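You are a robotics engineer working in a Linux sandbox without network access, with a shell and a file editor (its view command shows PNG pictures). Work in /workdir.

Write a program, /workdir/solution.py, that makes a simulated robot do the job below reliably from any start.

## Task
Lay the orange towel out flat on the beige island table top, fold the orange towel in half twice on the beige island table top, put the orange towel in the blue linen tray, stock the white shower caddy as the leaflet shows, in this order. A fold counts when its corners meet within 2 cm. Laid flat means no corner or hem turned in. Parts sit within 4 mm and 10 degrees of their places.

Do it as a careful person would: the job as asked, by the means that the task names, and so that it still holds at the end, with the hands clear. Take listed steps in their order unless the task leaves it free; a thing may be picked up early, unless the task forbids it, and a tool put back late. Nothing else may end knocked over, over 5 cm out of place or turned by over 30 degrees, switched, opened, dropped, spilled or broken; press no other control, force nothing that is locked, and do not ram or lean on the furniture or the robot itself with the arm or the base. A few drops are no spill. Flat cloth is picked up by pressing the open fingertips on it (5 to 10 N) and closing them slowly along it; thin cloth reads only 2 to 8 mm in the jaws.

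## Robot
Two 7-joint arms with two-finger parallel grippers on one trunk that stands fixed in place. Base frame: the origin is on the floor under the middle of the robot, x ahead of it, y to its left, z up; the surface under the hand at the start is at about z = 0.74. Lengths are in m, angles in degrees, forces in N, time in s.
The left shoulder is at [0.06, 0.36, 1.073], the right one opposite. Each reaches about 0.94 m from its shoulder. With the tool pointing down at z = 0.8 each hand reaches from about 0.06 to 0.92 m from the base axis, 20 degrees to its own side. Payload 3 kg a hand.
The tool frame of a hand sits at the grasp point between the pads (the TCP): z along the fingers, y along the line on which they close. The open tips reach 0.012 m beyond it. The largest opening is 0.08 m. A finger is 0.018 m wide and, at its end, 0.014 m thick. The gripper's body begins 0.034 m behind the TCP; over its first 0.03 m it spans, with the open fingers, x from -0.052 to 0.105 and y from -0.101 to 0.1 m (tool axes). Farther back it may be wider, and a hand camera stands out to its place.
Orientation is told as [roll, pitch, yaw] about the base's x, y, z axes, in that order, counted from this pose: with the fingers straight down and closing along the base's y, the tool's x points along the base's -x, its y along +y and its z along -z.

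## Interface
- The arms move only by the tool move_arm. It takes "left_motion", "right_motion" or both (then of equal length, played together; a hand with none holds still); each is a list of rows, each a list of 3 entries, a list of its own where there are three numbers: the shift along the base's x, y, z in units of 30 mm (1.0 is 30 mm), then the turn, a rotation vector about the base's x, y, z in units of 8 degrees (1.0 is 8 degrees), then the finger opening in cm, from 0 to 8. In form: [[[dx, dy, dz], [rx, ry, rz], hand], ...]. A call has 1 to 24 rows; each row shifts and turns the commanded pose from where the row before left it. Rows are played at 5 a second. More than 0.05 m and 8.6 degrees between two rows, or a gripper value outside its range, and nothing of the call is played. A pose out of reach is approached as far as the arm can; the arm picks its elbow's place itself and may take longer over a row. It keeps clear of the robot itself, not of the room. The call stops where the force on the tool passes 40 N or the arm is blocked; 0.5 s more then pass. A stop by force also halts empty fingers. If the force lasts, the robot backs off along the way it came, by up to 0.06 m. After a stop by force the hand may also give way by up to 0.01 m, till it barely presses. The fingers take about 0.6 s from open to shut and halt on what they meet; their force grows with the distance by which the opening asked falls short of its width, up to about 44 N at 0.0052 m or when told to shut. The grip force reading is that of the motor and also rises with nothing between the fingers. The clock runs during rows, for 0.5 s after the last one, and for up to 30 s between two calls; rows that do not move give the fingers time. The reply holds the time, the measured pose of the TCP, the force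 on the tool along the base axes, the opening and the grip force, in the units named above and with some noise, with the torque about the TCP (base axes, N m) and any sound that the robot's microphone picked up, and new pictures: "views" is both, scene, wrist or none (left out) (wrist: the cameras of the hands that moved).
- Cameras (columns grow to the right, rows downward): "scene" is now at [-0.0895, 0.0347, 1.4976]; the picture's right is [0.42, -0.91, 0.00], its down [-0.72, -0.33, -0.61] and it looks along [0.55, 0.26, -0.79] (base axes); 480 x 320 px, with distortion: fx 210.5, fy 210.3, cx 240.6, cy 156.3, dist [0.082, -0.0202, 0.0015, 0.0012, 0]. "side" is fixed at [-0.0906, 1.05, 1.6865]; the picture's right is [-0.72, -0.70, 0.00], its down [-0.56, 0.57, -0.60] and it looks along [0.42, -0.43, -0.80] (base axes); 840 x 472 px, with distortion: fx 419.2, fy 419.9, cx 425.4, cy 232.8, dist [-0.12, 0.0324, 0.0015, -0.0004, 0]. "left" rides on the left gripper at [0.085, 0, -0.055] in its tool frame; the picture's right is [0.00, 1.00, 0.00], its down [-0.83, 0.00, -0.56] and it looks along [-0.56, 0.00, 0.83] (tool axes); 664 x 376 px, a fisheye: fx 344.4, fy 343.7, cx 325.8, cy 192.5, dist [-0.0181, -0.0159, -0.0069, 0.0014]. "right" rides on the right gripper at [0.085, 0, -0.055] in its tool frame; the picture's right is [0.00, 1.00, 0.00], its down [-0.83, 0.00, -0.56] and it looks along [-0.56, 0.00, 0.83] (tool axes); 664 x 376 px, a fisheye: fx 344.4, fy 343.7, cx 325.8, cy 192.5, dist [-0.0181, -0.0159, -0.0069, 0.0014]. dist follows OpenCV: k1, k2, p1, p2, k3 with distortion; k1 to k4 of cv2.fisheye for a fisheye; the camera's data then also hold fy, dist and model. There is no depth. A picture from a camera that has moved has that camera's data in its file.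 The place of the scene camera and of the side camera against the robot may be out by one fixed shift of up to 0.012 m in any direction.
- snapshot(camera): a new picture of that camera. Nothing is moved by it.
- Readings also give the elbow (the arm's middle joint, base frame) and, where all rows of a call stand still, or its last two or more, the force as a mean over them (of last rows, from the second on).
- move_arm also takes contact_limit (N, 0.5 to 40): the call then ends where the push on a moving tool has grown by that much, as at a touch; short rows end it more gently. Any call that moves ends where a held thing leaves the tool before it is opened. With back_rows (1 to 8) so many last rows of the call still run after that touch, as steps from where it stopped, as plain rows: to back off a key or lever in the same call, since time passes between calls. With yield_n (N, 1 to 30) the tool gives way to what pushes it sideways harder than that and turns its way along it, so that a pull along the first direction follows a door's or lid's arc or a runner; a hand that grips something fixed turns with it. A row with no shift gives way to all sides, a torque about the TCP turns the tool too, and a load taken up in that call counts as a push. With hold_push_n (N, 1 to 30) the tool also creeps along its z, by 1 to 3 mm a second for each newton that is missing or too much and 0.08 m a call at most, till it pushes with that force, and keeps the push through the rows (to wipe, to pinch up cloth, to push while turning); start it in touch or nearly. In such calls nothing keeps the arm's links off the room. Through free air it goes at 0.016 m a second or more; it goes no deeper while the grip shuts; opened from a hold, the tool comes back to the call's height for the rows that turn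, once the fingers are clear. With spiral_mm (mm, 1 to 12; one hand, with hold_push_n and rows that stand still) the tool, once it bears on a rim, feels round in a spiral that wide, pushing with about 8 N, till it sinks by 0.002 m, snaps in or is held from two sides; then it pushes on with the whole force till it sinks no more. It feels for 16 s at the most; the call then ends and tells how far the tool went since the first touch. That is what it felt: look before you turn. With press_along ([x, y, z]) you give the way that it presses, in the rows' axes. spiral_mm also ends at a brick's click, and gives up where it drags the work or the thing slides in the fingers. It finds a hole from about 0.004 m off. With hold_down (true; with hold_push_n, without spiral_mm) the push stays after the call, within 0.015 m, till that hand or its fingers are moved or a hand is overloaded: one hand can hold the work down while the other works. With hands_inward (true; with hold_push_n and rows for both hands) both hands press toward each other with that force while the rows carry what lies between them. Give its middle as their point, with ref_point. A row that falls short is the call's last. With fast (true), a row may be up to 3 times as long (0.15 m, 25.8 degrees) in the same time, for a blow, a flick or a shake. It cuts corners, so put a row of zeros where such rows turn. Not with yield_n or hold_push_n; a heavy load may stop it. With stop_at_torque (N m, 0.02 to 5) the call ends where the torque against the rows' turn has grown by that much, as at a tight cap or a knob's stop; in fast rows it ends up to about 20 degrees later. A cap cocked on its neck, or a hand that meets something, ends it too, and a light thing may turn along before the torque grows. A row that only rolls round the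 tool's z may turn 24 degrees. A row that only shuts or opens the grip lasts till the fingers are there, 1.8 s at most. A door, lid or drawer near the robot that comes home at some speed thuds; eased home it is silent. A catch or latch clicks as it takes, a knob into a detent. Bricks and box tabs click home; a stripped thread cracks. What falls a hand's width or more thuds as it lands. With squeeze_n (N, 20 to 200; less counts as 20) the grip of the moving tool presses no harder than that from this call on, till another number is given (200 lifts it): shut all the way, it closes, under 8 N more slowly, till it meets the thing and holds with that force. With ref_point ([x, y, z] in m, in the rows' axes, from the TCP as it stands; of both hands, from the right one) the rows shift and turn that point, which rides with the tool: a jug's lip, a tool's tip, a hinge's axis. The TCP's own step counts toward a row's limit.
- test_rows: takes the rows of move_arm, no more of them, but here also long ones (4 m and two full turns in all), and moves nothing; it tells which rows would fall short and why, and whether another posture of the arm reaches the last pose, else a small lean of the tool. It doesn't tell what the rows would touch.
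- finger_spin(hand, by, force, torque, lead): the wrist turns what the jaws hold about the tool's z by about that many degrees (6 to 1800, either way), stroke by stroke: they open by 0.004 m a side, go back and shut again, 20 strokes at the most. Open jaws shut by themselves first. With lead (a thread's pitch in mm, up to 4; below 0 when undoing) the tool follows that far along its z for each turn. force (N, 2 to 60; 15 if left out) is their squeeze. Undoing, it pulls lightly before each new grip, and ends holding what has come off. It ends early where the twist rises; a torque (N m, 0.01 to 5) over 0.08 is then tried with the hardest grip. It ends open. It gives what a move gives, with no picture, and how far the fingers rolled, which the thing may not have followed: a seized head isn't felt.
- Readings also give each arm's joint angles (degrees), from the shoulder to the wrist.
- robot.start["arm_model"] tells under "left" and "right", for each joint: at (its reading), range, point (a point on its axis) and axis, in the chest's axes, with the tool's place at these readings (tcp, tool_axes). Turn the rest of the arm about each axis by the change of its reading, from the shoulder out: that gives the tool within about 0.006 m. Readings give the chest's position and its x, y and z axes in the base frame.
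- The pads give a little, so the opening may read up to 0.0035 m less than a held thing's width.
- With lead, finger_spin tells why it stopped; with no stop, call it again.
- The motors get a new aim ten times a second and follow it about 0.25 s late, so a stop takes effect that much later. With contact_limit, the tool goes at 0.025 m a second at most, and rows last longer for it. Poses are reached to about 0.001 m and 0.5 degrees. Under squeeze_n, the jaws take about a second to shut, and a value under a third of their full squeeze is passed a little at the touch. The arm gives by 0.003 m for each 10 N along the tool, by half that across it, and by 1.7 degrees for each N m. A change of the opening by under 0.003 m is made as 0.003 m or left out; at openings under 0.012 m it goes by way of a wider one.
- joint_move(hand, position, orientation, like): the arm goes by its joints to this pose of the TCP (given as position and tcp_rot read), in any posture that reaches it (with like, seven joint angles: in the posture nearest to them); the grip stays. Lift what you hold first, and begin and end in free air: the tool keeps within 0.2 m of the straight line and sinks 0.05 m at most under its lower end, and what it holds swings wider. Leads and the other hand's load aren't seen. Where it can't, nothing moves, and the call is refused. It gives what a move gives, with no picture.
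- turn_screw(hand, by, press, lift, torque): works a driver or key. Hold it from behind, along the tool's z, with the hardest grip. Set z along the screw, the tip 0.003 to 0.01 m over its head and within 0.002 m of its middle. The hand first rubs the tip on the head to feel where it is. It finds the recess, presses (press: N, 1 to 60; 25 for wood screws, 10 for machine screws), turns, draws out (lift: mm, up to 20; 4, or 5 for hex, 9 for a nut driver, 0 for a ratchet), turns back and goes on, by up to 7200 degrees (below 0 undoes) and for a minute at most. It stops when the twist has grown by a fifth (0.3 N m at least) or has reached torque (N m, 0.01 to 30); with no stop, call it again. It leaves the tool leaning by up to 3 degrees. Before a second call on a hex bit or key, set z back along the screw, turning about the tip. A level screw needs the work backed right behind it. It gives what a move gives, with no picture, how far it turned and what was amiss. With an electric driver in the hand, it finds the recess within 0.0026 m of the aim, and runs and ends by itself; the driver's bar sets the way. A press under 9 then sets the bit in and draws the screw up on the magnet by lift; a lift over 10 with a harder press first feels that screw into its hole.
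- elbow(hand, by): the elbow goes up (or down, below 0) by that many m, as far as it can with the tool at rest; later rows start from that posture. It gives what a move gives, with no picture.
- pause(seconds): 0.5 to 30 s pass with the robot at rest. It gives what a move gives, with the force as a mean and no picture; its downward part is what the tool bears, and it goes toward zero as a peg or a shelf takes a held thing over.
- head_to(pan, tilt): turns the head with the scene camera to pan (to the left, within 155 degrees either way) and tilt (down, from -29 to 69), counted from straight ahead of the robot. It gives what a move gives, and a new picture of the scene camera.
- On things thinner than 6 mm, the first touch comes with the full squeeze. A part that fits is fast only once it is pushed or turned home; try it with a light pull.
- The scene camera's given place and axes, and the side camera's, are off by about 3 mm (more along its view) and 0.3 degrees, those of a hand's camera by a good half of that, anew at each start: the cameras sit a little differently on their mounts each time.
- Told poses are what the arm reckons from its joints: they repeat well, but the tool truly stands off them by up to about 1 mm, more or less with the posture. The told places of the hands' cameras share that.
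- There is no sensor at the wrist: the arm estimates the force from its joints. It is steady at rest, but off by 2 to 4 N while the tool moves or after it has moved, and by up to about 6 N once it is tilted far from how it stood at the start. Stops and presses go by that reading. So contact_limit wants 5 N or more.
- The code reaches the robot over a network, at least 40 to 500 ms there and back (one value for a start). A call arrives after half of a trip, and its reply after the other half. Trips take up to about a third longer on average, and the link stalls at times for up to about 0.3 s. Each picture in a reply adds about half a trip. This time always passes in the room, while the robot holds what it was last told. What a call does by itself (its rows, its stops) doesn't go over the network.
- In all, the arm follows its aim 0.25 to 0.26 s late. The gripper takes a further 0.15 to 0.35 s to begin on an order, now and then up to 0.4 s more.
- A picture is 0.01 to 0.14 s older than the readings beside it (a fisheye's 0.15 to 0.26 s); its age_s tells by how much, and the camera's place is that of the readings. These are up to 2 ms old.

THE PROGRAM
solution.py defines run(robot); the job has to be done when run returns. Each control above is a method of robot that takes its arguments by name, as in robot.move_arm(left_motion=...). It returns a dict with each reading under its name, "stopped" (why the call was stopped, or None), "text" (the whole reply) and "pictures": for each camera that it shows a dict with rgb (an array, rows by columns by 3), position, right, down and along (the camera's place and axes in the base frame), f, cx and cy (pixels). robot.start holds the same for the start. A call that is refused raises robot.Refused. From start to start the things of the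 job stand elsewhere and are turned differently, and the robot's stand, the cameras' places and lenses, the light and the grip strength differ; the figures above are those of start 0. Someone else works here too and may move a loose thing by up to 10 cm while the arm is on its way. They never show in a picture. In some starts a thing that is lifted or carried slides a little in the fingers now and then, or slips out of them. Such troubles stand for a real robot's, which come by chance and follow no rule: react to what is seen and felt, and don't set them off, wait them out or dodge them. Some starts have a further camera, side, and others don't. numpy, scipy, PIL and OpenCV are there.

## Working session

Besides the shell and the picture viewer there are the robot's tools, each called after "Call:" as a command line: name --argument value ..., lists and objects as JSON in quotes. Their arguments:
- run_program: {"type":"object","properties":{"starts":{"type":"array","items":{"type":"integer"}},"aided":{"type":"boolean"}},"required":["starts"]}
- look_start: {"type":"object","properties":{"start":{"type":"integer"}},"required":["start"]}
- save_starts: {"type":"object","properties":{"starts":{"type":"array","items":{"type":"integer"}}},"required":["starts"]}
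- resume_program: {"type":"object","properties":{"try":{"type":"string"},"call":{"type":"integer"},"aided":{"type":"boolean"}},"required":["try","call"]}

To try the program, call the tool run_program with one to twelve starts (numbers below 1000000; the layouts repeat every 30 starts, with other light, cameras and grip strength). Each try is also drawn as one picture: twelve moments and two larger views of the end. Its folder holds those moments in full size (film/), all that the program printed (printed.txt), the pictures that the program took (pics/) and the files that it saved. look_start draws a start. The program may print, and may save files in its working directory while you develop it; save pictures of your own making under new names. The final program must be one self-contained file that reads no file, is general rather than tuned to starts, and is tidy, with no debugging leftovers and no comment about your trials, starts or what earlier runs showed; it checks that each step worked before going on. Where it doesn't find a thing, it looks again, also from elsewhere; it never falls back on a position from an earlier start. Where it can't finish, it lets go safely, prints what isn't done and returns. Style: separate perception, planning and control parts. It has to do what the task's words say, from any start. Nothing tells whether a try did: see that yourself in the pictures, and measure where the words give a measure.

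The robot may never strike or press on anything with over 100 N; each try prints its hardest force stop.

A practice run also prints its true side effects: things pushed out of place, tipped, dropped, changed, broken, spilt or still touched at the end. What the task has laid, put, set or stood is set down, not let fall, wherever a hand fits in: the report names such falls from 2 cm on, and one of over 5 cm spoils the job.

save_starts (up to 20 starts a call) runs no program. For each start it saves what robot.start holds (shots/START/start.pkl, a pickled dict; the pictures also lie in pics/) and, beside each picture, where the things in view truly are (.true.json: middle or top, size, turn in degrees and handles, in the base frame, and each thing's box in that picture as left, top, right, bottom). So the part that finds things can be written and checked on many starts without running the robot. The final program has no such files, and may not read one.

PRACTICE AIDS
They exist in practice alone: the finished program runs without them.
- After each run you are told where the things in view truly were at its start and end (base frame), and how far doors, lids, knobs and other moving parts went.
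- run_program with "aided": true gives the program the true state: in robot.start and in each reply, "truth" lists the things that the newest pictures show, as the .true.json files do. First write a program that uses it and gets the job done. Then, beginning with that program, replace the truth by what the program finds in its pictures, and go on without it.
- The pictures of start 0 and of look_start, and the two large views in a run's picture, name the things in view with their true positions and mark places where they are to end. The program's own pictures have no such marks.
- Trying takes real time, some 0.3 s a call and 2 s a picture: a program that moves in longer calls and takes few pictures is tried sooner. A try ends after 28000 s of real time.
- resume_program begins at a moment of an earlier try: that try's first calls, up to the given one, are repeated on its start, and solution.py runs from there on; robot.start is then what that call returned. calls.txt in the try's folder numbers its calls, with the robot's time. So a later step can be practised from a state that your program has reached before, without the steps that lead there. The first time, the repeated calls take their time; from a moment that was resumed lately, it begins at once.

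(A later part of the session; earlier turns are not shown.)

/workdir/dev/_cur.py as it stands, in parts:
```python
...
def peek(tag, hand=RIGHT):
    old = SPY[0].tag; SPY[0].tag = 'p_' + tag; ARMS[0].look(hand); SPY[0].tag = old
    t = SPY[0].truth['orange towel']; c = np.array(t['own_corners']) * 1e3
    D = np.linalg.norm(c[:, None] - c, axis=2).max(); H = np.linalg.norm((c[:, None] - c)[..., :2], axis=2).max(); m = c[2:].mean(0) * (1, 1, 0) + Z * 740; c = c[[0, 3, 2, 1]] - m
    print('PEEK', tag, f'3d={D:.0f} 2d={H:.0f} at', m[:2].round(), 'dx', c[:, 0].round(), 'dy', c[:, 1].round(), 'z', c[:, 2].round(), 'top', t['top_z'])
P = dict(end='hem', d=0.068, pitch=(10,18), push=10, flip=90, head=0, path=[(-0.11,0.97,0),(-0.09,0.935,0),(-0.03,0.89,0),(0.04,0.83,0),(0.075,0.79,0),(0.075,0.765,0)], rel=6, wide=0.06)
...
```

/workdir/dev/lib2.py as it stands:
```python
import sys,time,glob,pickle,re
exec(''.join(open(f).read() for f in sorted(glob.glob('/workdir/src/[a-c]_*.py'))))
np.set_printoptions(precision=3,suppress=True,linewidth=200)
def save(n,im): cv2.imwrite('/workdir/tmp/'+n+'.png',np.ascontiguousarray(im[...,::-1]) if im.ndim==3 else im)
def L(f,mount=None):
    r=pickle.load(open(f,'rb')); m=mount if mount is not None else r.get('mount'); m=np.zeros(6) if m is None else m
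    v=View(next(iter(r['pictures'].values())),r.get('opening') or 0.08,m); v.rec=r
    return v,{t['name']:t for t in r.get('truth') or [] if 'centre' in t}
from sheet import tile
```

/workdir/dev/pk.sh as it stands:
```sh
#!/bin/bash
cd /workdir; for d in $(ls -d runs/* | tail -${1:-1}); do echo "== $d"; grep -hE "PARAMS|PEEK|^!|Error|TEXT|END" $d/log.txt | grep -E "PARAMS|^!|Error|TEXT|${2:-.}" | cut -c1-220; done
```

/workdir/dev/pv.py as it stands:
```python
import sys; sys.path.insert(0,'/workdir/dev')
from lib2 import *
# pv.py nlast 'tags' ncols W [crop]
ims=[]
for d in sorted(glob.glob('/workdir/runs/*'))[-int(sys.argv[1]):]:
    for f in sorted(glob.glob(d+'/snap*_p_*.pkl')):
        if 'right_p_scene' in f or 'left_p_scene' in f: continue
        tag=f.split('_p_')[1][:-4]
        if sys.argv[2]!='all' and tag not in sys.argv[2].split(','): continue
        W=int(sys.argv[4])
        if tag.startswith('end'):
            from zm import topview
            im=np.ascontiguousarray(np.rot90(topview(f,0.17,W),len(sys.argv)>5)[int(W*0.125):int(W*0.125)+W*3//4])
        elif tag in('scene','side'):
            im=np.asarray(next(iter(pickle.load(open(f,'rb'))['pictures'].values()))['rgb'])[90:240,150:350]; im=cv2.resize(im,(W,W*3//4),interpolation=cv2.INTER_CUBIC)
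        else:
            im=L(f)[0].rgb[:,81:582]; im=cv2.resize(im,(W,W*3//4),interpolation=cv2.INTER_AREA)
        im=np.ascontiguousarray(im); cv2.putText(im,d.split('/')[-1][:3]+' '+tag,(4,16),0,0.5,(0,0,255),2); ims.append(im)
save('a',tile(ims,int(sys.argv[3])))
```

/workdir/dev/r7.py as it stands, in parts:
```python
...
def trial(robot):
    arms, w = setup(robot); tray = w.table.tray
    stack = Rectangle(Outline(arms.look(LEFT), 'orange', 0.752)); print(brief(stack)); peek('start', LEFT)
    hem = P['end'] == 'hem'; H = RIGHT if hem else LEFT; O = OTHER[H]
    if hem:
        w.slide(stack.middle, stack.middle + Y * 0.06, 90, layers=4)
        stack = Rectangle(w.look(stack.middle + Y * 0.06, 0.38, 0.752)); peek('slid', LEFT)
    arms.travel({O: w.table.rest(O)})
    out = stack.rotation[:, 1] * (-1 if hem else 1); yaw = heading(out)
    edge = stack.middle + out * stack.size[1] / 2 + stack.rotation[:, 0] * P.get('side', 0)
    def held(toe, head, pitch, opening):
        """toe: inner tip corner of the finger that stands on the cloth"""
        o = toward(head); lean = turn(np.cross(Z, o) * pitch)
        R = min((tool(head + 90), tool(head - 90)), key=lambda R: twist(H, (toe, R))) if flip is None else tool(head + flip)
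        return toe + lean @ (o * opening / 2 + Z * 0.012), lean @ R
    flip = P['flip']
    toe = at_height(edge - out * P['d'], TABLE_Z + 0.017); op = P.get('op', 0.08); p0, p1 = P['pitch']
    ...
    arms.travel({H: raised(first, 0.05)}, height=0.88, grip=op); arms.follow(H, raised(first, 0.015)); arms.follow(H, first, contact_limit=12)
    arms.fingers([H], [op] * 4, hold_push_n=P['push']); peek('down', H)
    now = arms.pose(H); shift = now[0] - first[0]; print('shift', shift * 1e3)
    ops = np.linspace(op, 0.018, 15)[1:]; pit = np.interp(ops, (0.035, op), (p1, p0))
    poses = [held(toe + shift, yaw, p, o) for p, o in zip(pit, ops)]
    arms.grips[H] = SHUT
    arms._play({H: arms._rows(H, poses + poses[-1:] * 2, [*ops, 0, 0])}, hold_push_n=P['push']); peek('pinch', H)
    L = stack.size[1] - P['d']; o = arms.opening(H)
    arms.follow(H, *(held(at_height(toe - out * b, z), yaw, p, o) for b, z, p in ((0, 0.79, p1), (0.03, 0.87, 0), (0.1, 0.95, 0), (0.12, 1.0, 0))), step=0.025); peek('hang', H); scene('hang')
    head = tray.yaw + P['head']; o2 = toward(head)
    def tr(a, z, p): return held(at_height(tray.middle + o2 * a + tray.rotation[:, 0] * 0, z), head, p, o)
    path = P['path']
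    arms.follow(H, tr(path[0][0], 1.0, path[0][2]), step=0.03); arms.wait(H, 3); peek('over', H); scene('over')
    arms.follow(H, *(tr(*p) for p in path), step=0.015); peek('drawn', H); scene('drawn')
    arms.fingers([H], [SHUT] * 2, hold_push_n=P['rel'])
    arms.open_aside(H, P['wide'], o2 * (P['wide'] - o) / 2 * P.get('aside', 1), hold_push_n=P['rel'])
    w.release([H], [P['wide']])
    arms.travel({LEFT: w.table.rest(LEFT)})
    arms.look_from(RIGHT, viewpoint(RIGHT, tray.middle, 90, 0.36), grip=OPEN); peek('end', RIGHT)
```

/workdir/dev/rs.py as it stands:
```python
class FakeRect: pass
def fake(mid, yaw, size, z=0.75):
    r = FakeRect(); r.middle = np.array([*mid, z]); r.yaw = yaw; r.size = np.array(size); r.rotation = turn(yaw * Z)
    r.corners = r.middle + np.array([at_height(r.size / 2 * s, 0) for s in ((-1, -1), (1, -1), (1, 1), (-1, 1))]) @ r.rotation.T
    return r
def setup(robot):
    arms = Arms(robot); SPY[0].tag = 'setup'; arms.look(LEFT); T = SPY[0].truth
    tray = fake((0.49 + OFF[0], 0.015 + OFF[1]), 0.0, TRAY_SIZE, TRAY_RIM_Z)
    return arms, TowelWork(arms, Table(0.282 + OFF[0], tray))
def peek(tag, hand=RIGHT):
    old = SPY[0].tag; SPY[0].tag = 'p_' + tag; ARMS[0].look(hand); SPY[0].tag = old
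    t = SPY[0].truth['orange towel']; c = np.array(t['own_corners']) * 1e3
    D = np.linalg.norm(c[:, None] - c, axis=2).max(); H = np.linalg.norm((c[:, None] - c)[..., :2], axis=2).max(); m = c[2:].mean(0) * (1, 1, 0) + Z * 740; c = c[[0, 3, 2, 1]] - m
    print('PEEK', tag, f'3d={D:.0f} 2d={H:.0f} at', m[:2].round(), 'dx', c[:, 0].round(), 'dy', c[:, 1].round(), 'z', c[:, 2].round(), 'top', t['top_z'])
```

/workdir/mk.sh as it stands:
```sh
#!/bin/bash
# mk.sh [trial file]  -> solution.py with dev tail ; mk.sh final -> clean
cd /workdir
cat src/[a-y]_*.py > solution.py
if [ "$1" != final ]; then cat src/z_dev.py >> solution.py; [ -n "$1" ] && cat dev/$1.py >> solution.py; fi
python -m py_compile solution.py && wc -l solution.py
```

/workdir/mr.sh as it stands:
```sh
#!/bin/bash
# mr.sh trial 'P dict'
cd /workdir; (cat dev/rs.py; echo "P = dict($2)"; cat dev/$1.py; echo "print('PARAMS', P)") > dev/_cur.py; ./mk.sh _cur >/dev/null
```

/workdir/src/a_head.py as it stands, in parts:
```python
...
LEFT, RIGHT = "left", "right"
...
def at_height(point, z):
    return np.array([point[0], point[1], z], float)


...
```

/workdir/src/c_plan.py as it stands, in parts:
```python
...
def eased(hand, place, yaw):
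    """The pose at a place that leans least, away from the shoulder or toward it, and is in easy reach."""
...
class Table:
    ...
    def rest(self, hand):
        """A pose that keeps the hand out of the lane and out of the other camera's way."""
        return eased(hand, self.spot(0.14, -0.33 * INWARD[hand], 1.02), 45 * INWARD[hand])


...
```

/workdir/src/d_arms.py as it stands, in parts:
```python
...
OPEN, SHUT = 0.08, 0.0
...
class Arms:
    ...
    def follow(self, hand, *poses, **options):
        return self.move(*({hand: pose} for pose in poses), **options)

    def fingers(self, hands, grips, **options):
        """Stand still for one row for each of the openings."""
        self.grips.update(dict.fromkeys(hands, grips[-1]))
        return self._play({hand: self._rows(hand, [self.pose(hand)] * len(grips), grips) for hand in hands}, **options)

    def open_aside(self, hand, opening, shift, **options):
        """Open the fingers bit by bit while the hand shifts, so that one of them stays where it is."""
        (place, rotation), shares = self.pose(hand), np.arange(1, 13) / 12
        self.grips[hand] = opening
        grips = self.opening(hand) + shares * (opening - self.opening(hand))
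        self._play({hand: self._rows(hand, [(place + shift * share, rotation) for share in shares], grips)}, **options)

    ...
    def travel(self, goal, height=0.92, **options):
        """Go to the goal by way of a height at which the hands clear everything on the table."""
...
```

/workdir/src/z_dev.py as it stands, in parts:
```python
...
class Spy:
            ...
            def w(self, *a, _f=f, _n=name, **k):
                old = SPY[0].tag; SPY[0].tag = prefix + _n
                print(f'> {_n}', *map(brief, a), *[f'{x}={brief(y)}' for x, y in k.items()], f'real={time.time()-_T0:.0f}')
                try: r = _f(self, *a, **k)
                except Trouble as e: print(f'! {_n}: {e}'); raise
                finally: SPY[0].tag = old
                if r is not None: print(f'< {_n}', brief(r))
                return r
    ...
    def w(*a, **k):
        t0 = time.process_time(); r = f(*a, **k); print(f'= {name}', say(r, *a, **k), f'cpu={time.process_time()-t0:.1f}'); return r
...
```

```bash
cd /workdir; dev/pk.sh 1; d=$(ls -d runs/* | tail -1); grep -E "^  [0-9]+ t=|shift" $d/log.txt | sed -E 's/ j=\[[^]]*\]//g' | cut -c1-200 | tail -18; python dev/pv.py 1 all 4 400
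```

```text
== runs/063_start180
PARAMS {'end': 'hem', 'd': 0.068, 'pitch': (10, 18), 'push': 10, 'flip': 90, 'head': 0, 'path': [(-0.11, 0.97, 0), (-0.09, 0.935, 0), (-0.03, 0.89, 0), (0.04, 0.83, 0), (0.075, 0.79, 0), (0.075, 0.765, 0)], 'rel': 6, 'wi
PEEK start 3d=18 2d=15 at [386. 169.] dx [12.  2. -2.  8.] dy [ 0. -2.  2. -4.] z [ 3.  8. 11. 20.] top 0.767
PEEK slid 3d=19 2d=16 at [386. 228.] dx [14.  2. -2. 10.] dy [ 0. -2.  2. -5.] z [ 3.  8. 11. 21.] top 0.767
PEEK down 3d=19 2d=16 at [387. 228.] dx [13.  3. -3.  9.] dy [ 0. -2.  2. -4.] z [ 3.  8. 11. 21.] top 0.768
PEEK pinch 3d=27 2d=17 at [404. 248.] dx [12.  4. -4.  4.] dy [ 3. -2.  2. -1.] z [14. 30. 35. 38.] top 0.787
    TEXT right hand out of reach, approached as far as the arm can: row 8 (row 8: the arm is stretched; short by 0.004 m and 0.0 degrees)
END 264.8 real=92
  4 t=241 m  l: [0.4608, 0.2873, 0.8316] [0.0, -0.1, -90.1] F[0.4, 1.1, 0.7] o=0.0801 r: [0.4219, -0.0275, 1.0203] [0.0, 0.1, 45.0] F[-1.1, 0.6, 1.6] o=0.0798 
  5 t=242 m  l: [0.4605, 0.2882, 0.772] [0.0, -0.1, -90.1] F[-1.3, 1.8, 1.8] o=0.0801 
  6 t=243 m {'hold_push_n': 7} l: [0.4605, 0.2883, 0.769] [0.0, -0.1, -90.1] F[-1.8, 1.1, 3.9] o=0.0798 
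  7 t=245 m {'hold_push_n': 7} l: [0.4619, 0.3467, 0.7668] [0.1, -0.2, -90.1] F[-0.3, -1.2, 6.2] o=0.0798 
  8 t=247 m  l: [0.4625, 0.3471, 0.8453] [0.0, -0.2, -90.1] F[-1.5, 1.3, 0.4] o=0.0801 
  9 t=249 m  l: [0.4598, 0.2911, 1.0468] [0.3, 23.1, -89.8] F[0.2, 2.7, 1.9] o=0.0801 r: [0.4222, -0.0273, 1.0202] [0.1, 0.1, 45.0] F[0.2, -0.3, 0.2] o=0.0798 
  12 t=252 m  l: [0.422, 0.6342, 1.0212] [0.0, -0.2, -44.9] F[-0.4, 1.8, 1.2] o=0.0801 
  13 t=254 m  r: [0.4619, 0.2516, 0.8121] [9.8, -0.3, -0.1] F[-0.2, -0.1, 1.4] o=0.0798 
  14 t=255 m  r: [0.4618, 0.2502, 0.7766] [10.0, 0.1, 0.0] F[-0.3, -0.8, 1.6] o=0.0798 
  15 t=256 m {'contact_limit': 12} r: [0.4621, 0.2501, 0.7623] [10.0, 0.1, 0.0] F[-0.9, -0.6, 2.6] o=0.0801 
  16 t=258 m {'hold_push_n': 10} r: [0.462, 0.2505, 0.7614] [9.6, 0.1, -0.1] F[-2.6, -3.4, 9.1] o=0.0801 
shift [ 0.071  0.155 -0.472]
  18 t=262 m {'hold_push_n': 10} r: [0.4628, 0.2824, 0.7637] [18.7, -0.2, -0.1] F[-1.1, -2.7, 8.7] o=0.0146 
  20 t=265 m  r: [0.4613, 0.3384, 0.906] [-0.1, 0.1, 0.0] F[0.9, 0.4, -0.4] o=0.0134 
```

View /workdir/tmp/a.png

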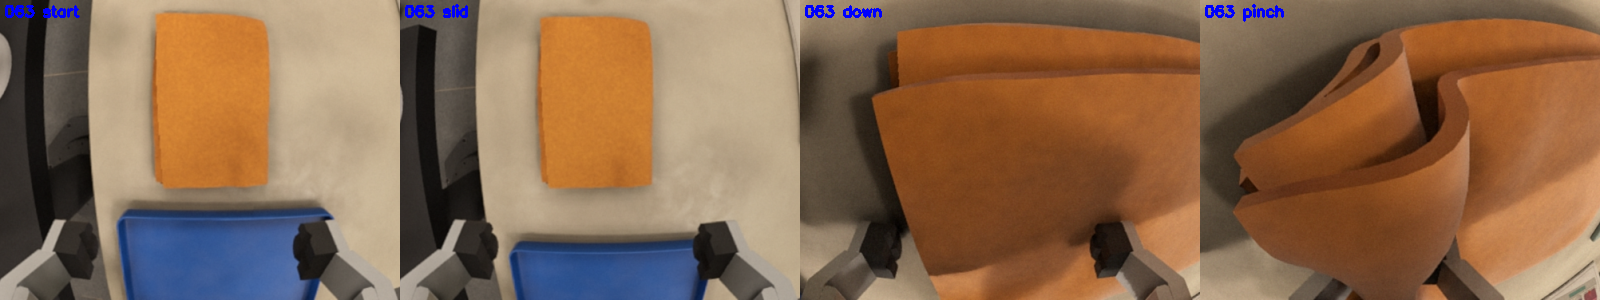

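```bash
cd /workdir; python - <<'E'
s=open('dev/r7.py').read()
s=s.replace("""    arms.follow(H, *(held(at_height(toe - out * b, z), yaw, p, o) for b, z, p in ((0, 0.79, p1), (0.03, 0.87, 0), (0.1, 0.95, 0), (0.12, 1.0, 0))), step=0.025);""",
"""    arms.follow(H, *(held(at_height(toe - out * b, z), yaw, p, o) for b, z, p in ((0, 0.79, p1), (0.02, 0.87, 0), (0.02, 0.95, 0), (0.0, 1.0, 0))), step=0.025, within=0.1);""")
open('dev/r7.py','w').write(s)
E
./mr.sh r7 "end='crease', d=0.068, pitch=(10,18), push=10, flip=-90, head=180, path=[(-0.11,0.97,0),(-0.09,0.935,0),(-0.03,0.89,0),(0.04,0.83,0),(0.075,0.79,0),(0.075,0.765,0)], rel=6, wide=0.06"
```

```text
(no output)
```

Call:
resume_program --try "050_start180" --call 135 --aided true

```text
start 180: the program ran to its end; ended at 258 s after 15 calls; force stops 0; side effects: sc towel is still touched; picture: runs/064_start180/film.png
truly, at the start (base frame, m): orange towel middle [0.525, 0.354, 0.763], its own corners [[0.516, 0.32, 0.742], [0.643, 0.255, 0.752], [0.636, 0.3, 0.773], [0.398, 0.368, 0.743]], 24% lying open; beige island table top top [0.674, 0.485, 0.74], turned -90.0 degrees; blue linen tray top [0.49, 0.015, 0.744], turned -90.0 degrees; green shampoo bottle middle [0.498, 0.566, 0.797], turned -45.0 degrees; blue shower gel bottle middle [0.416, 0.884, 0.757], turned -179.0 degrees; orange lotion bottle middle [0.384, 0.648, 0.797], turned -7.0 degrees; purple deodorant bottle middle [0.331, 0.735, 0.787], turned 111.0 degrees; pink soap bar middle [0.354, 0.837, 0.769], turned -70.0 degrees; yellow nail brush middle [0.326, 0.61, 0.773], turned -104.0 degrees; blue linen tray middle [0.49, 0.015, 0.757], turned -90.0 degrees
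truly, at the end (base frame, m): orange towel middle [0.576, 0.075, 0.928], its own corners [[0.549, 0.059, 0.796], [0.567, 0.018, 0.819], [0.554, 0.011, 0.816], [0.555, 0.03, 0.803]], 7% lying open; beige island table top top [0.674, 0.485, 0.74], turned -90.0 degrees; blue linen tray top [0.49, 0.015, 0.744], turned -90.0 degrees; green shampoo bottle middle [0.498, 0.566, 0.797], turned -45.0 degrees; blue shower gel bottle middle [0.416, 0.884, 0.757], turned -179.0 degrees; orange lotion bottle middle [0.384, 0.648, 0.797], turned -7.0 degrees; purple deodorant bottle middle [0.331, 0.735, 0.787], turned 111.0 degrees; pink soap bar middle [0.354, 0.837, 0.769], turned -70.0 degrees; yellow nail brush middle [0.326, 0.61, 0.773], turned -104.0 degrees; blue linen tray middle [0.49, 0.015, 0.757], turned -90.0 degrees
```

```bash
cd /workdir; ./mr.sh r7 "end='hem', d=0.068, pitch=(10,18), push=10, flip=90, head=0, path=[(-0.11,0.97,0),(-0.09,0.935,0),(-0.03,0.89,0),(0.04,0.83,0),(0.075,0.79,0),(0.075,0.765,0)], rel=6, wide=0.06"
```

```text
(no output)
```

Call:
resume_program --try "050_start180" --call 135 --aided true

```text
start 180: the program ran to its end; ended at 287 s after 38 calls; force stops 0; side effects: none; picture: runs/065_start180/film.png
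truly, at the start (base frame, m): orange towel middle [0.525, 0.354, 0.763], its own corners [[0.516, 0.32, 0.742], [0.643, 0.255, 0.752], [0.636, 0.3, 0.773], [0.398, 0.368, 0.743]], 24% lying open; beige island table top top [0.674, 0.485, 0.74], turned -90.0 degrees; blue linen tray top [0.49, 0.015, 0.744], turned -90.0 degrees; green shampoo bottle middle [0.498, 0.566, 0.797], turned -45.0 degrees; blue shower gel bottle middle [0.416, 0.884, 0.757], turned -179.0 degrees; orange lotion bottle middle [0.384, 0.648, 0.797], turned -7.0 degrees; purple deodorant bottle middle [0.331, 0.735, 0.787], turned 111.0 degrees; pink soap bar middle [0.354, 0.837, 0.769], turned -70.0 degrees; yellow nail brush middle [0.326, 0.61, 0.773], turned -104.0 degrees; blue linen tray middle [0.49, 0.015, 0.757], turned -90.0 degrees
truly, at the end (base frame, m): orange towel middle [0.518, 0.018, 0.757], its own corners [[0.613, -0.051, 0.747], [0.638, -0.045, 0.761], [0.627, -0.062, 0.755], [0.624, -0.06, 0.75]], 28% lying open; beige island table top top [0.674, 0.485, 0.74], turned -90.0 degrees; blue linen tray top [0.49, 0.015, 0.744], turned -90.0 degrees; green shampoo bottle middle [0.498, 0.566, 0.797], turned -45.0 degrees; blue shower gel bottle middle [0.416, 0.884, 0.757], turned -179.0 degrees; orange lotion bottle middle [0.384, 0.648, 0.797], turned -7.0 degrees; purple deodorant bottle middle [0.331, 0.735, 0.787], turned 111.0 degrees; pink soap bar middle [0.354, 0.837, 0.769], turned -70.0 degrees; yellow nail brush middle [0.326, 0.61, 0.773], turned -104.0 degrees; shower stock board middle [0.475, 0.685, 0.745], turned -90.0 degrees; white shower caddy middle [0.561, 0.7, 0.767], turned -90.0 degrees; blue linen tray middle [0.49, 0.015, 0.757], turned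 -90.0 degrees
```

```bash
cd /workdir; dev/pk.sh 2; for d in $(ls -d runs/* | tail -2); do grep -E "hold_push|Trouble" $d/log.txt | sed -E 's/ j=\[[^]]*\]//g' | cut -c1-200 | tail -4; done; python dev/pv.py 2 pinch,hang,drawn,scene,end 4 400
```

```text
== runs/064_start180
PARAMS {'end': 'crease', 'd': 0.068, 'pitch': (10, 18), 'push': 10, 'flip': -90, 'head': 180, 'path': [(-0.11, 0.97, 0), (-0.09, 0.935, 0), (-0.03, 0.89, 0), (0.04, 0.83, 0), (0.075, 0.79, 0), (0.075, 0.765, 0)], 'rel': 
PEEK start 3d=18 2d=15 at [386. 169.] dx [12.  2. -2.  8.] dy [ 0. -2.  2. -4.] z [ 3.  8. 11. 20.] top 0.767
PEEK down 3d=18 2d=15 at [386. 169.] dx [12.  2. -2.  8.] dy [ 0. -2.  2. -4.] z [ 3.  8. 11. 20.] top 0.767
PEEK pinch 3d=19 2d=15 at [386. 174.] dx [12.  2. -2.  8.] dy [ 0. -2.  2. -4.] z [ 3.  8. 11. 21.] top 0.79
PEEK hang 3d=46 2d=42 at [402. 342.] dx [30.  6. -6.  8.] dy [ 22.   2.  -2. -10.] z [56. 64. 75. 76.] top 1.044
    TEXT left hand out of reach, approached as far as the arm can: row 11 (row 11: the arm would meet the other arm; short by 0.03 m and 7.0 degrees)
END 257.8 real=60
== runs/065_start180
PARAMS {'end': 'hem', 'd': 0.068, 'pitch': (10, 18), 'push': 10, 'flip': 90, 'head': 0, 'path': [(-0.11, 0.97, 0), (-0.09, 0.935, 0), (-0.03, 0.89, 0), (0.04, 0.83, 0), (0.075, 0.79, 0), (0.075, 0.765, 0)], 'rel': 6, 'wi
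PEEK start 3d=18 2d=15 at [386. 169.] dx [12.  2. -2.  8.] dy [ 0. -2.  2. -4.] z [ 3.  8. 11. 20.] top 0.767
PEEK slid 3d=19 2d=15 at [386. 228.] dx [12.  2. -2. 10.] dy [ 0. -2.  2. -5.] z [ 3.  8. 11. 21.] top 0.767
PEEK down 3d=19 2d=15 at [386. 228.] dx [12.  2. -2. 10.] dy [ 0. -2.  2. -5.] z [ 3.  8. 11. 21.] top 0.768
PEEK pinch 3d=29 2d=19 at [404. 252.] dx [14.  5. -5.  6.] dy [ 2. -2.  2. -4.] z [12. 30. 34. 36.] top 0.786
PEEK hang 3d=32 2d=18 at [394. 264.] dx [12.  4. -4.  6.] dy [-6. -4.  4. -4.] z [254. 277. 280. 282.] top 1.03
PEEK over 3d=27 2d=20 at [409. -52.] dx [ 4.  4. -4.  7.] dy [12.  4. -4. 14.] z [260. 278. 279. 287.] top 1.038
PEEK drawn 3d=34 2d=18 at [598. -48.] dx [ 6.  2. -2.  4.] dy [12.  4. -4. 10.] z [23. 50. 52. 56.] top 0.803
PEEK end 3d=29 2d=26 at [626. -61.] dx [-12.  -2.   2.  12.] dy [10.  1. -1. 16.] z [ 7. 10. 15. 21.] top 0.776
END 286.2 real=146
  8 t=247 m {'hold_push_n': 10} l: [0.4604, 0.3823, 0.7608] [-9.4, -0.2, 0.3] F[-3.6, -0.7, 10.5] o=0.0798 
  10 t=251 m {'hold_push_n': 10} l: [0.461, 0.3525, 0.7612] [-18.8, -0.2, 0.1] F[-1.0, 2.0, 9.9] o=0.0143 
    raise Trouble(f"the {hand} hand fell short of its goal")
<run_path>.Trouble: the left hand fell short of its goal
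  16 t=257 m {'hold_push_n': 10} r: [0.4613, 0.2536, 0.7612] [9.5, -0.2, -0.1] F[-2.7, -5.0, 8.7] o=0.0801 
  18 t=262 m {'hold_push_n': 10} r: [0.462, 0.2864, 0.7623] [19.2, 0.0, 0.4] F[-0.3, -3.7, 9.8] o=0.0146 
  30 t=277 m {'hold_push_n': 6} r: [0.5723, 0.0156, 0.7775] [-0.2, -0.1, 90.1] F[2.1, -0.2, 4.7] o=0.0126 
  31 t=280 m {'hold_push_n': 6} r: [0.5949, 0.0153, 0.7707] [0.5, 0.1, 90.1] F[-2.2, -0.6, 3.3] o=0.0605 
```

View /workdir/tmp/a.png

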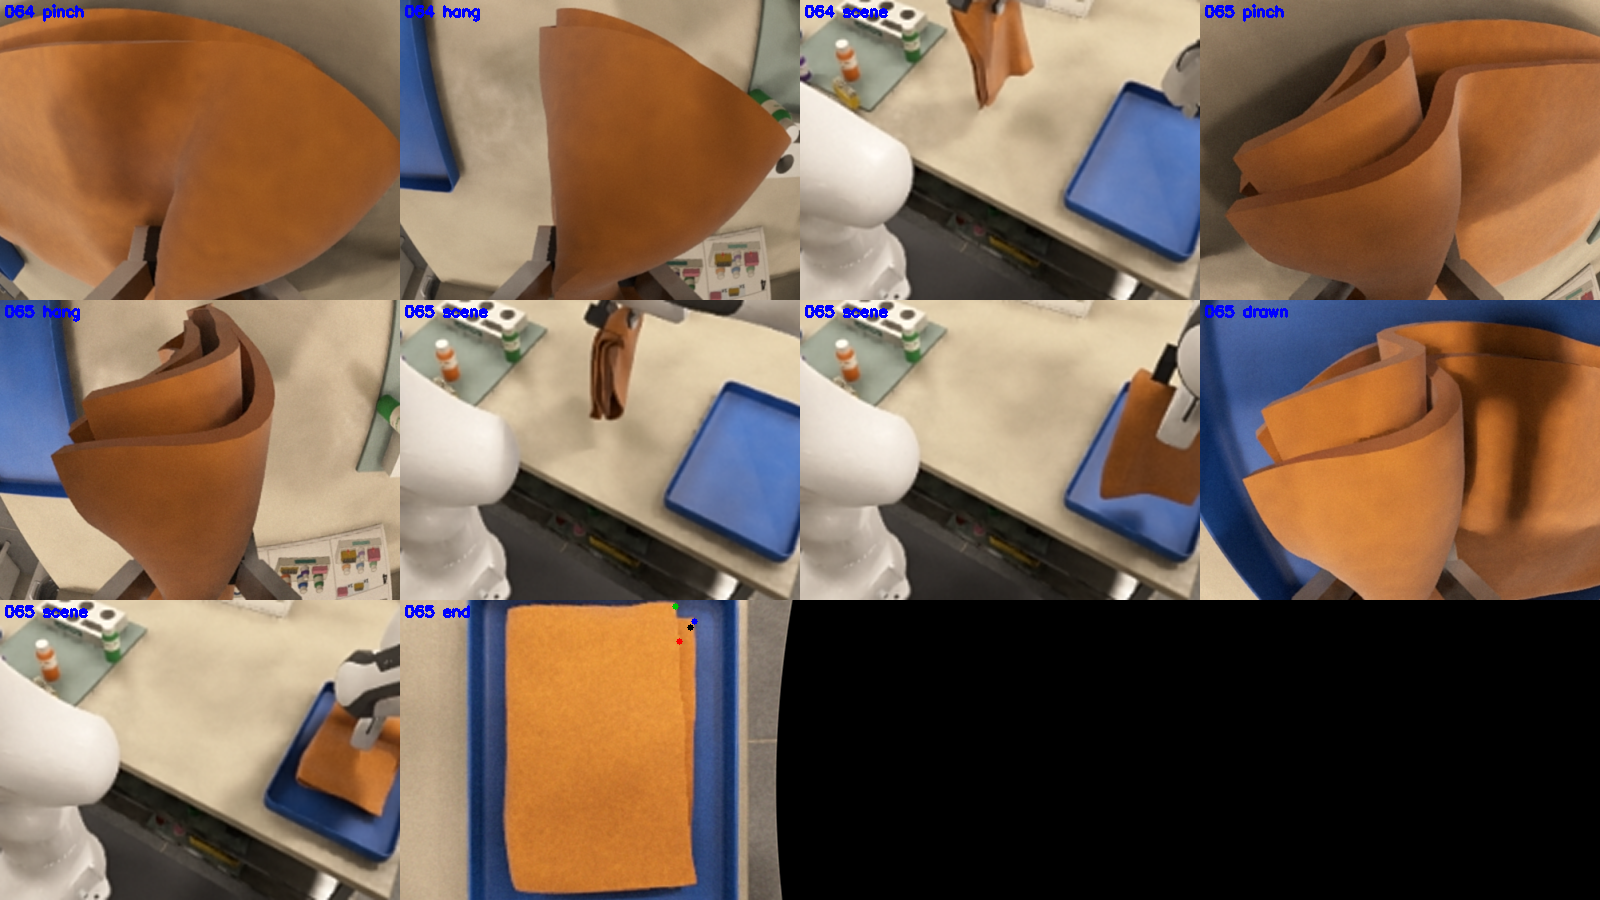

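```bash
cd /workdir; python - <<'E'
s=open('dev/r7.py').read()
s=s.replace("    arms.travel({O: w.table.rest(O)})\n","    arms.travel({O: w.table.rest(O) if hem else eased(RIGHT, np.array([0.4, -0.4, 1.05]), 45)})\n")
s=s.replace("""    arms.fingers([H], [SHUT] * 2, hold_push_n=P['rel'])
    arms.open_aside(H, P['wide'], o2 * (P['wide'] - o) / 2 * P.get('aside', 1), hold_push_n=P['rel'])
""","""    if P['rel']:
        arms.fingers([H], [SHUT] * 2, hold_push_n=P['rel'])
        arms.open_aside(H, P['wide'], o2 * (P['wide'] - o) / 2 * P.get('aside', 1), hold_push_n=P['rel'])
    else: arms.fingers([H], [P['wide']] * 3)
    peek('open', H)
""")
open('dev/r7.py','w').write(s)
E
./mr.sh r7 "end='crease', d=0.068, pitch=(10,18), push=10, flip=-90, head=180, path=[(-0.11,0.97,0),(-0.09,0.935,0),(-0.03,0.89,0),(0.04,0.83,0),(0.06,0.79,0),(0.06,0.765,0)], rel=0, wide=0.05"
```

```text
(no output)
```

Call:
resume_program --try "050_start180" --call 135 --aided true

```text
start 180: the program ran to its end; ended at 253 s after 12 calls; force stops 1, the hardest at 40 N; side effects: none; picture: runs/066_start180/film.png
truly, at the start (base frame, m): orange towel middle [0.525, 0.354, 0.763], its own corners [[0.516, 0.32, 0.742], [0.643, 0.255, 0.752], [0.636, 0.3, 0.773], [0.398, 0.368, 0.743]], 24% lying open; beige island table top top [0.674, 0.485, 0.74], turned -90.0 degrees; blue linen tray top [0.49, 0.015, 0.744], turned -90.0 degrees; green shampoo bottle middle [0.498, 0.566, 0.797], turned -45.0 degrees; blue shower gel bottle middle [0.416, 0.884, 0.757], turned -179.0 degrees; orange lotion bottle middle [0.384, 0.648, 0.797], turned -7.0 degrees; purple deodorant bottle middle [0.331, 0.735, 0.787], turned 111.0 degrees; pink soap bar middle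 [0.354, 0.837, 0.769], turned -70.0 degrees; yellow nail brush middle [0.326, 0.61, 0.773], turned -104.0 degrees; blue linen tray middle [0.49, 0.015, 0.757], turned -90.0 degrees
truly, at the end (base frame, m): orange towel middle [0.458, 0.286, 0.751], its own corners [[0.399, 0.173, 0.743], [0.395, 0.168, 0.761], [0.384, 0.175, 0.751], [0.389, 0.171, 0.748]], 28% lying open; beige island table top top [0.674, 0.485, 0.74], turned -90.0 degrees; blue linen tray top [0.49, 0.015, 0.744], turned -90.0 degrees; green shampoo bottle middle [0.498, 0.566, 0.797], turned -45.0 degrees; blue shower gel bottle middle [0.416, 0.884, 0.757], turned -179.0 degrees; orange lotion bottle middle [0.384, 0.648, 0.797], turned -7.0 degrees; purple deodorant bottle middle [0.331, 0.735, 0.787], turned 111.0 degrees; pink soap bar middle [0.354, 0.837, 0.769], turned -70.0 degrees; yellow nail brush middle [0.326, 0.61, 0.773], turned -104.0 degrees; shower stock board middle [0.475, 0.685, 0.745], turned -90.0 degrees; white shower caddy middle [0.561, 0.7, 0.767], turned -90.0 degrees
```

```bash
cd /workdir; ./mr.sh r7 "end='hem', d=0.068, pitch=(10,18), push=10, flip=90, head=0, path=[(-0.11,0.97,0),(-0.09,0.935,0),(-0.03,0.89,0),(0.03,0.83,0),(0.05,0.79,0),(0.05,0.767,0)], rel=0, wide=0.05"
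```

```text
(no output)
```

Call:
resume_program --try "050_start180" --call 135 --aided true

```text
start 180: the program ran to its end; ended at 282 s after 38 calls; force stops 0; side effects: none; picture: runs/067_start180/film.png
truly, at the start (base frame, m): orange towel middle [0.525, 0.354, 0.763], its own corners [[0.516, 0.32, 0.742], [0.643, 0.255, 0.752], [0.636, 0.3, 0.773], [0.398, 0.368, 0.743]], 24% lying open; beige island table top top [0.674, 0.485, 0.74], turned -90.0 degrees; blue linen tray top [0.49, 0.015, 0.744], turned -90.0 degrees; green shampoo bottle middle [0.498, 0.566, 0.797], turned -45.0 degrees; blue shower gel bottle middle [0.416, 0.884, 0.757], turned -179.0 degrees; orange lotion bottle middle [0.384, 0.648, 0.797], turned -7.0 degrees; purple deodorant bottle middle [0.331, 0.735, 0.787], turned 111.0 degrees; pink soap bar middle [0.354, 0.837, 0.769], turned -70.0 degrees; yellow nail brush middle [0.326, 0.61, 0.773], turned -104.0 degrees; blue linen tray middle [0.49, 0.015, 0.757], turned -90.0 degrees
truly, at the end (base frame, m): orange towel middle [0.492, 0.016, 0.758], its own corners [[0.589, -0.05, 0.747], [0.609, -0.05, 0.764], [0.602, -0.06, 0.755], [0.6, -0.059, 0.75]], 27% lying open; beige island table top top [0.674, 0.485, 0.74], turned -90.0 degrees; blue linen tray top [0.49, 0.015, 0.744], turned -90.0 degrees; green shampoo bottle middle [0.498, 0.566, 0.797], turned -45.0 degrees; blue shower gel bottle middle [0.416, 0.884, 0.757], turned -179.0 degrees; orange lotion bottle middle [0.384, 0.648, 0.797], turned -7.0 degrees; purple deodorant bottle middle [0.331, 0.735, 0.787], turned 111.0 degrees; pink soap bar middle [0.354, 0.837, 0.769], turned -70.0 degrees; yellow nail brush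 middle [0.326, 0.61, 0.773], turned -104.0 degrees; shower stock board middle [0.475, 0.685, 0.745], turned -90.0 degrees; white shower caddy middle [0.561, 0.7, 0.767], turned -90.0 degrees; blue linen tray middle [0.49, 0.015, 0.757], turned -90.0 degrees
```

```bash
cd /workdir; dev/pk.sh 2; for d in $(ls -d runs/* | tail -2); do grep -E "hold_push|Trouble" $d/log.txt | sed -E 's/ j=\[[^]]*\]//g' | cut -c1-200 | tail -1; done; python dev/pv.py 2 drawn,open,end 3 450
```

```text
== runs/066_start180
PARAMS {'end': 'crease', 'd': 0.068, 'pitch': (10, 18), 'push': 10, 'flip': -90, 'head': 180, 'path': [(-0.11, 0.97, 0), (-0.09, 0.935, 0), (-0.03, 0.89, 0), (0.04, 0.83, 0), (0.06, 0.79, 0), (0.06, 0.765, 0)], 'rel': 0,
PEEK start 3d=18 2d=15 at [386. 169.] dx [12.  2. -2.  8.] dy [ 0. -2.  2. -4.] z [ 3.  8. 11. 20.] top 0.767
PEEK down 3d=18 2d=15 at [386. 169.] dx [12.  2. -2.  8.] dy [ 0. -2.  2. -4.] z [ 3.  8. 11. 20.] top 0.767
PEEK pinch 3d=19 2d=15 at [386. 173.] dx [12.  2. -2.  8.] dy [ 0. -2.  2. -5.] z [ 3.  8. 11. 21.] top 0.767
END 253.1 real=26
== runs/067_start180
PARAMS {'end': 'hem', 'd': 0.068, 'pitch': (10, 18), 'push': 10, 'flip': 90, 'head': 0, 'path': [(-0.11, 0.97, 0), (-0.09, 0.935, 0), (-0.03, 0.89, 0), (0.03, 0.83, 0), (0.05, 0.79, 0), (0.05, 0.767, 0)], 'rel': 0, 'wide
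PEEK start 3d=18 2d=15 at [386. 169.] dx [12.  2. -2.  8.] dy [ 0. -2.  2. -4.] z [ 3.  8. 11. 20.] top 0.767
PEEK slid 3d=19 2d=15 at [388. 228.] dx [12.  2. -2.  8.] dy [ 0. -2.  2. -4.] z [ 3.  8. 11. 21.] top 0.767
PEEK down 3d=19 2d=15 at [388. 228.] dx [12.  2. -2. 10.] dy [ 0. -2.  2. -4.] z [ 3.  8. 11. 21.] top 0.768
PEEK pinch 3d=28 2d=19 at [403. 250.] dx [14.  5. -5.  4.] dy [ 2. -2.  2. -0.] z [15. 31. 36. 40.] top 0.788
PEEK hang 3d=27 2d=14 at [398. 260.] dx [ 9.  4. -4.  5.] dy [-2. -2.  2. -0.] z [259. 280. 282. 285.] top 1.032
PEEK over 3d=41 2d=21 at [408. -53.] dx [ 6.  4. -4.  1.] dy [13.  3. -3. 17.] z [260. 278. 279. 301.] top 1.043
PEEK drawn 3d=47 2d=17 at [572. -50.] dx [ 6.  2. -2. -4.] dy [11.  3. -3. 12.] z [26. 55. 57. 72.] top 0.812
PEEK open 3d=43 2d=17 at [598. -45.] dx [-10.   0.   0.   1.] dy [-4.  1. -1.  9.] z [ 7. 21. 32. 47.] top 0.802
PEEK end 3d=26 2d=20 at [601. -60.] dx [-12.  -1.   1.   8.] dy [10.  0. -0. 10.] z [ 7. 10. 15. 24.] top 0.776
END 281.4 real=119
<run_path>.Trouble: the left hand lost what it held
  18 t=261 m {'hold_push_n': 10} r: [0.462, 0.2844, 0.7633] [18.7, -0.1, 0.0] F[-0.5, -1.0, 10.2] o=0.0146 
```

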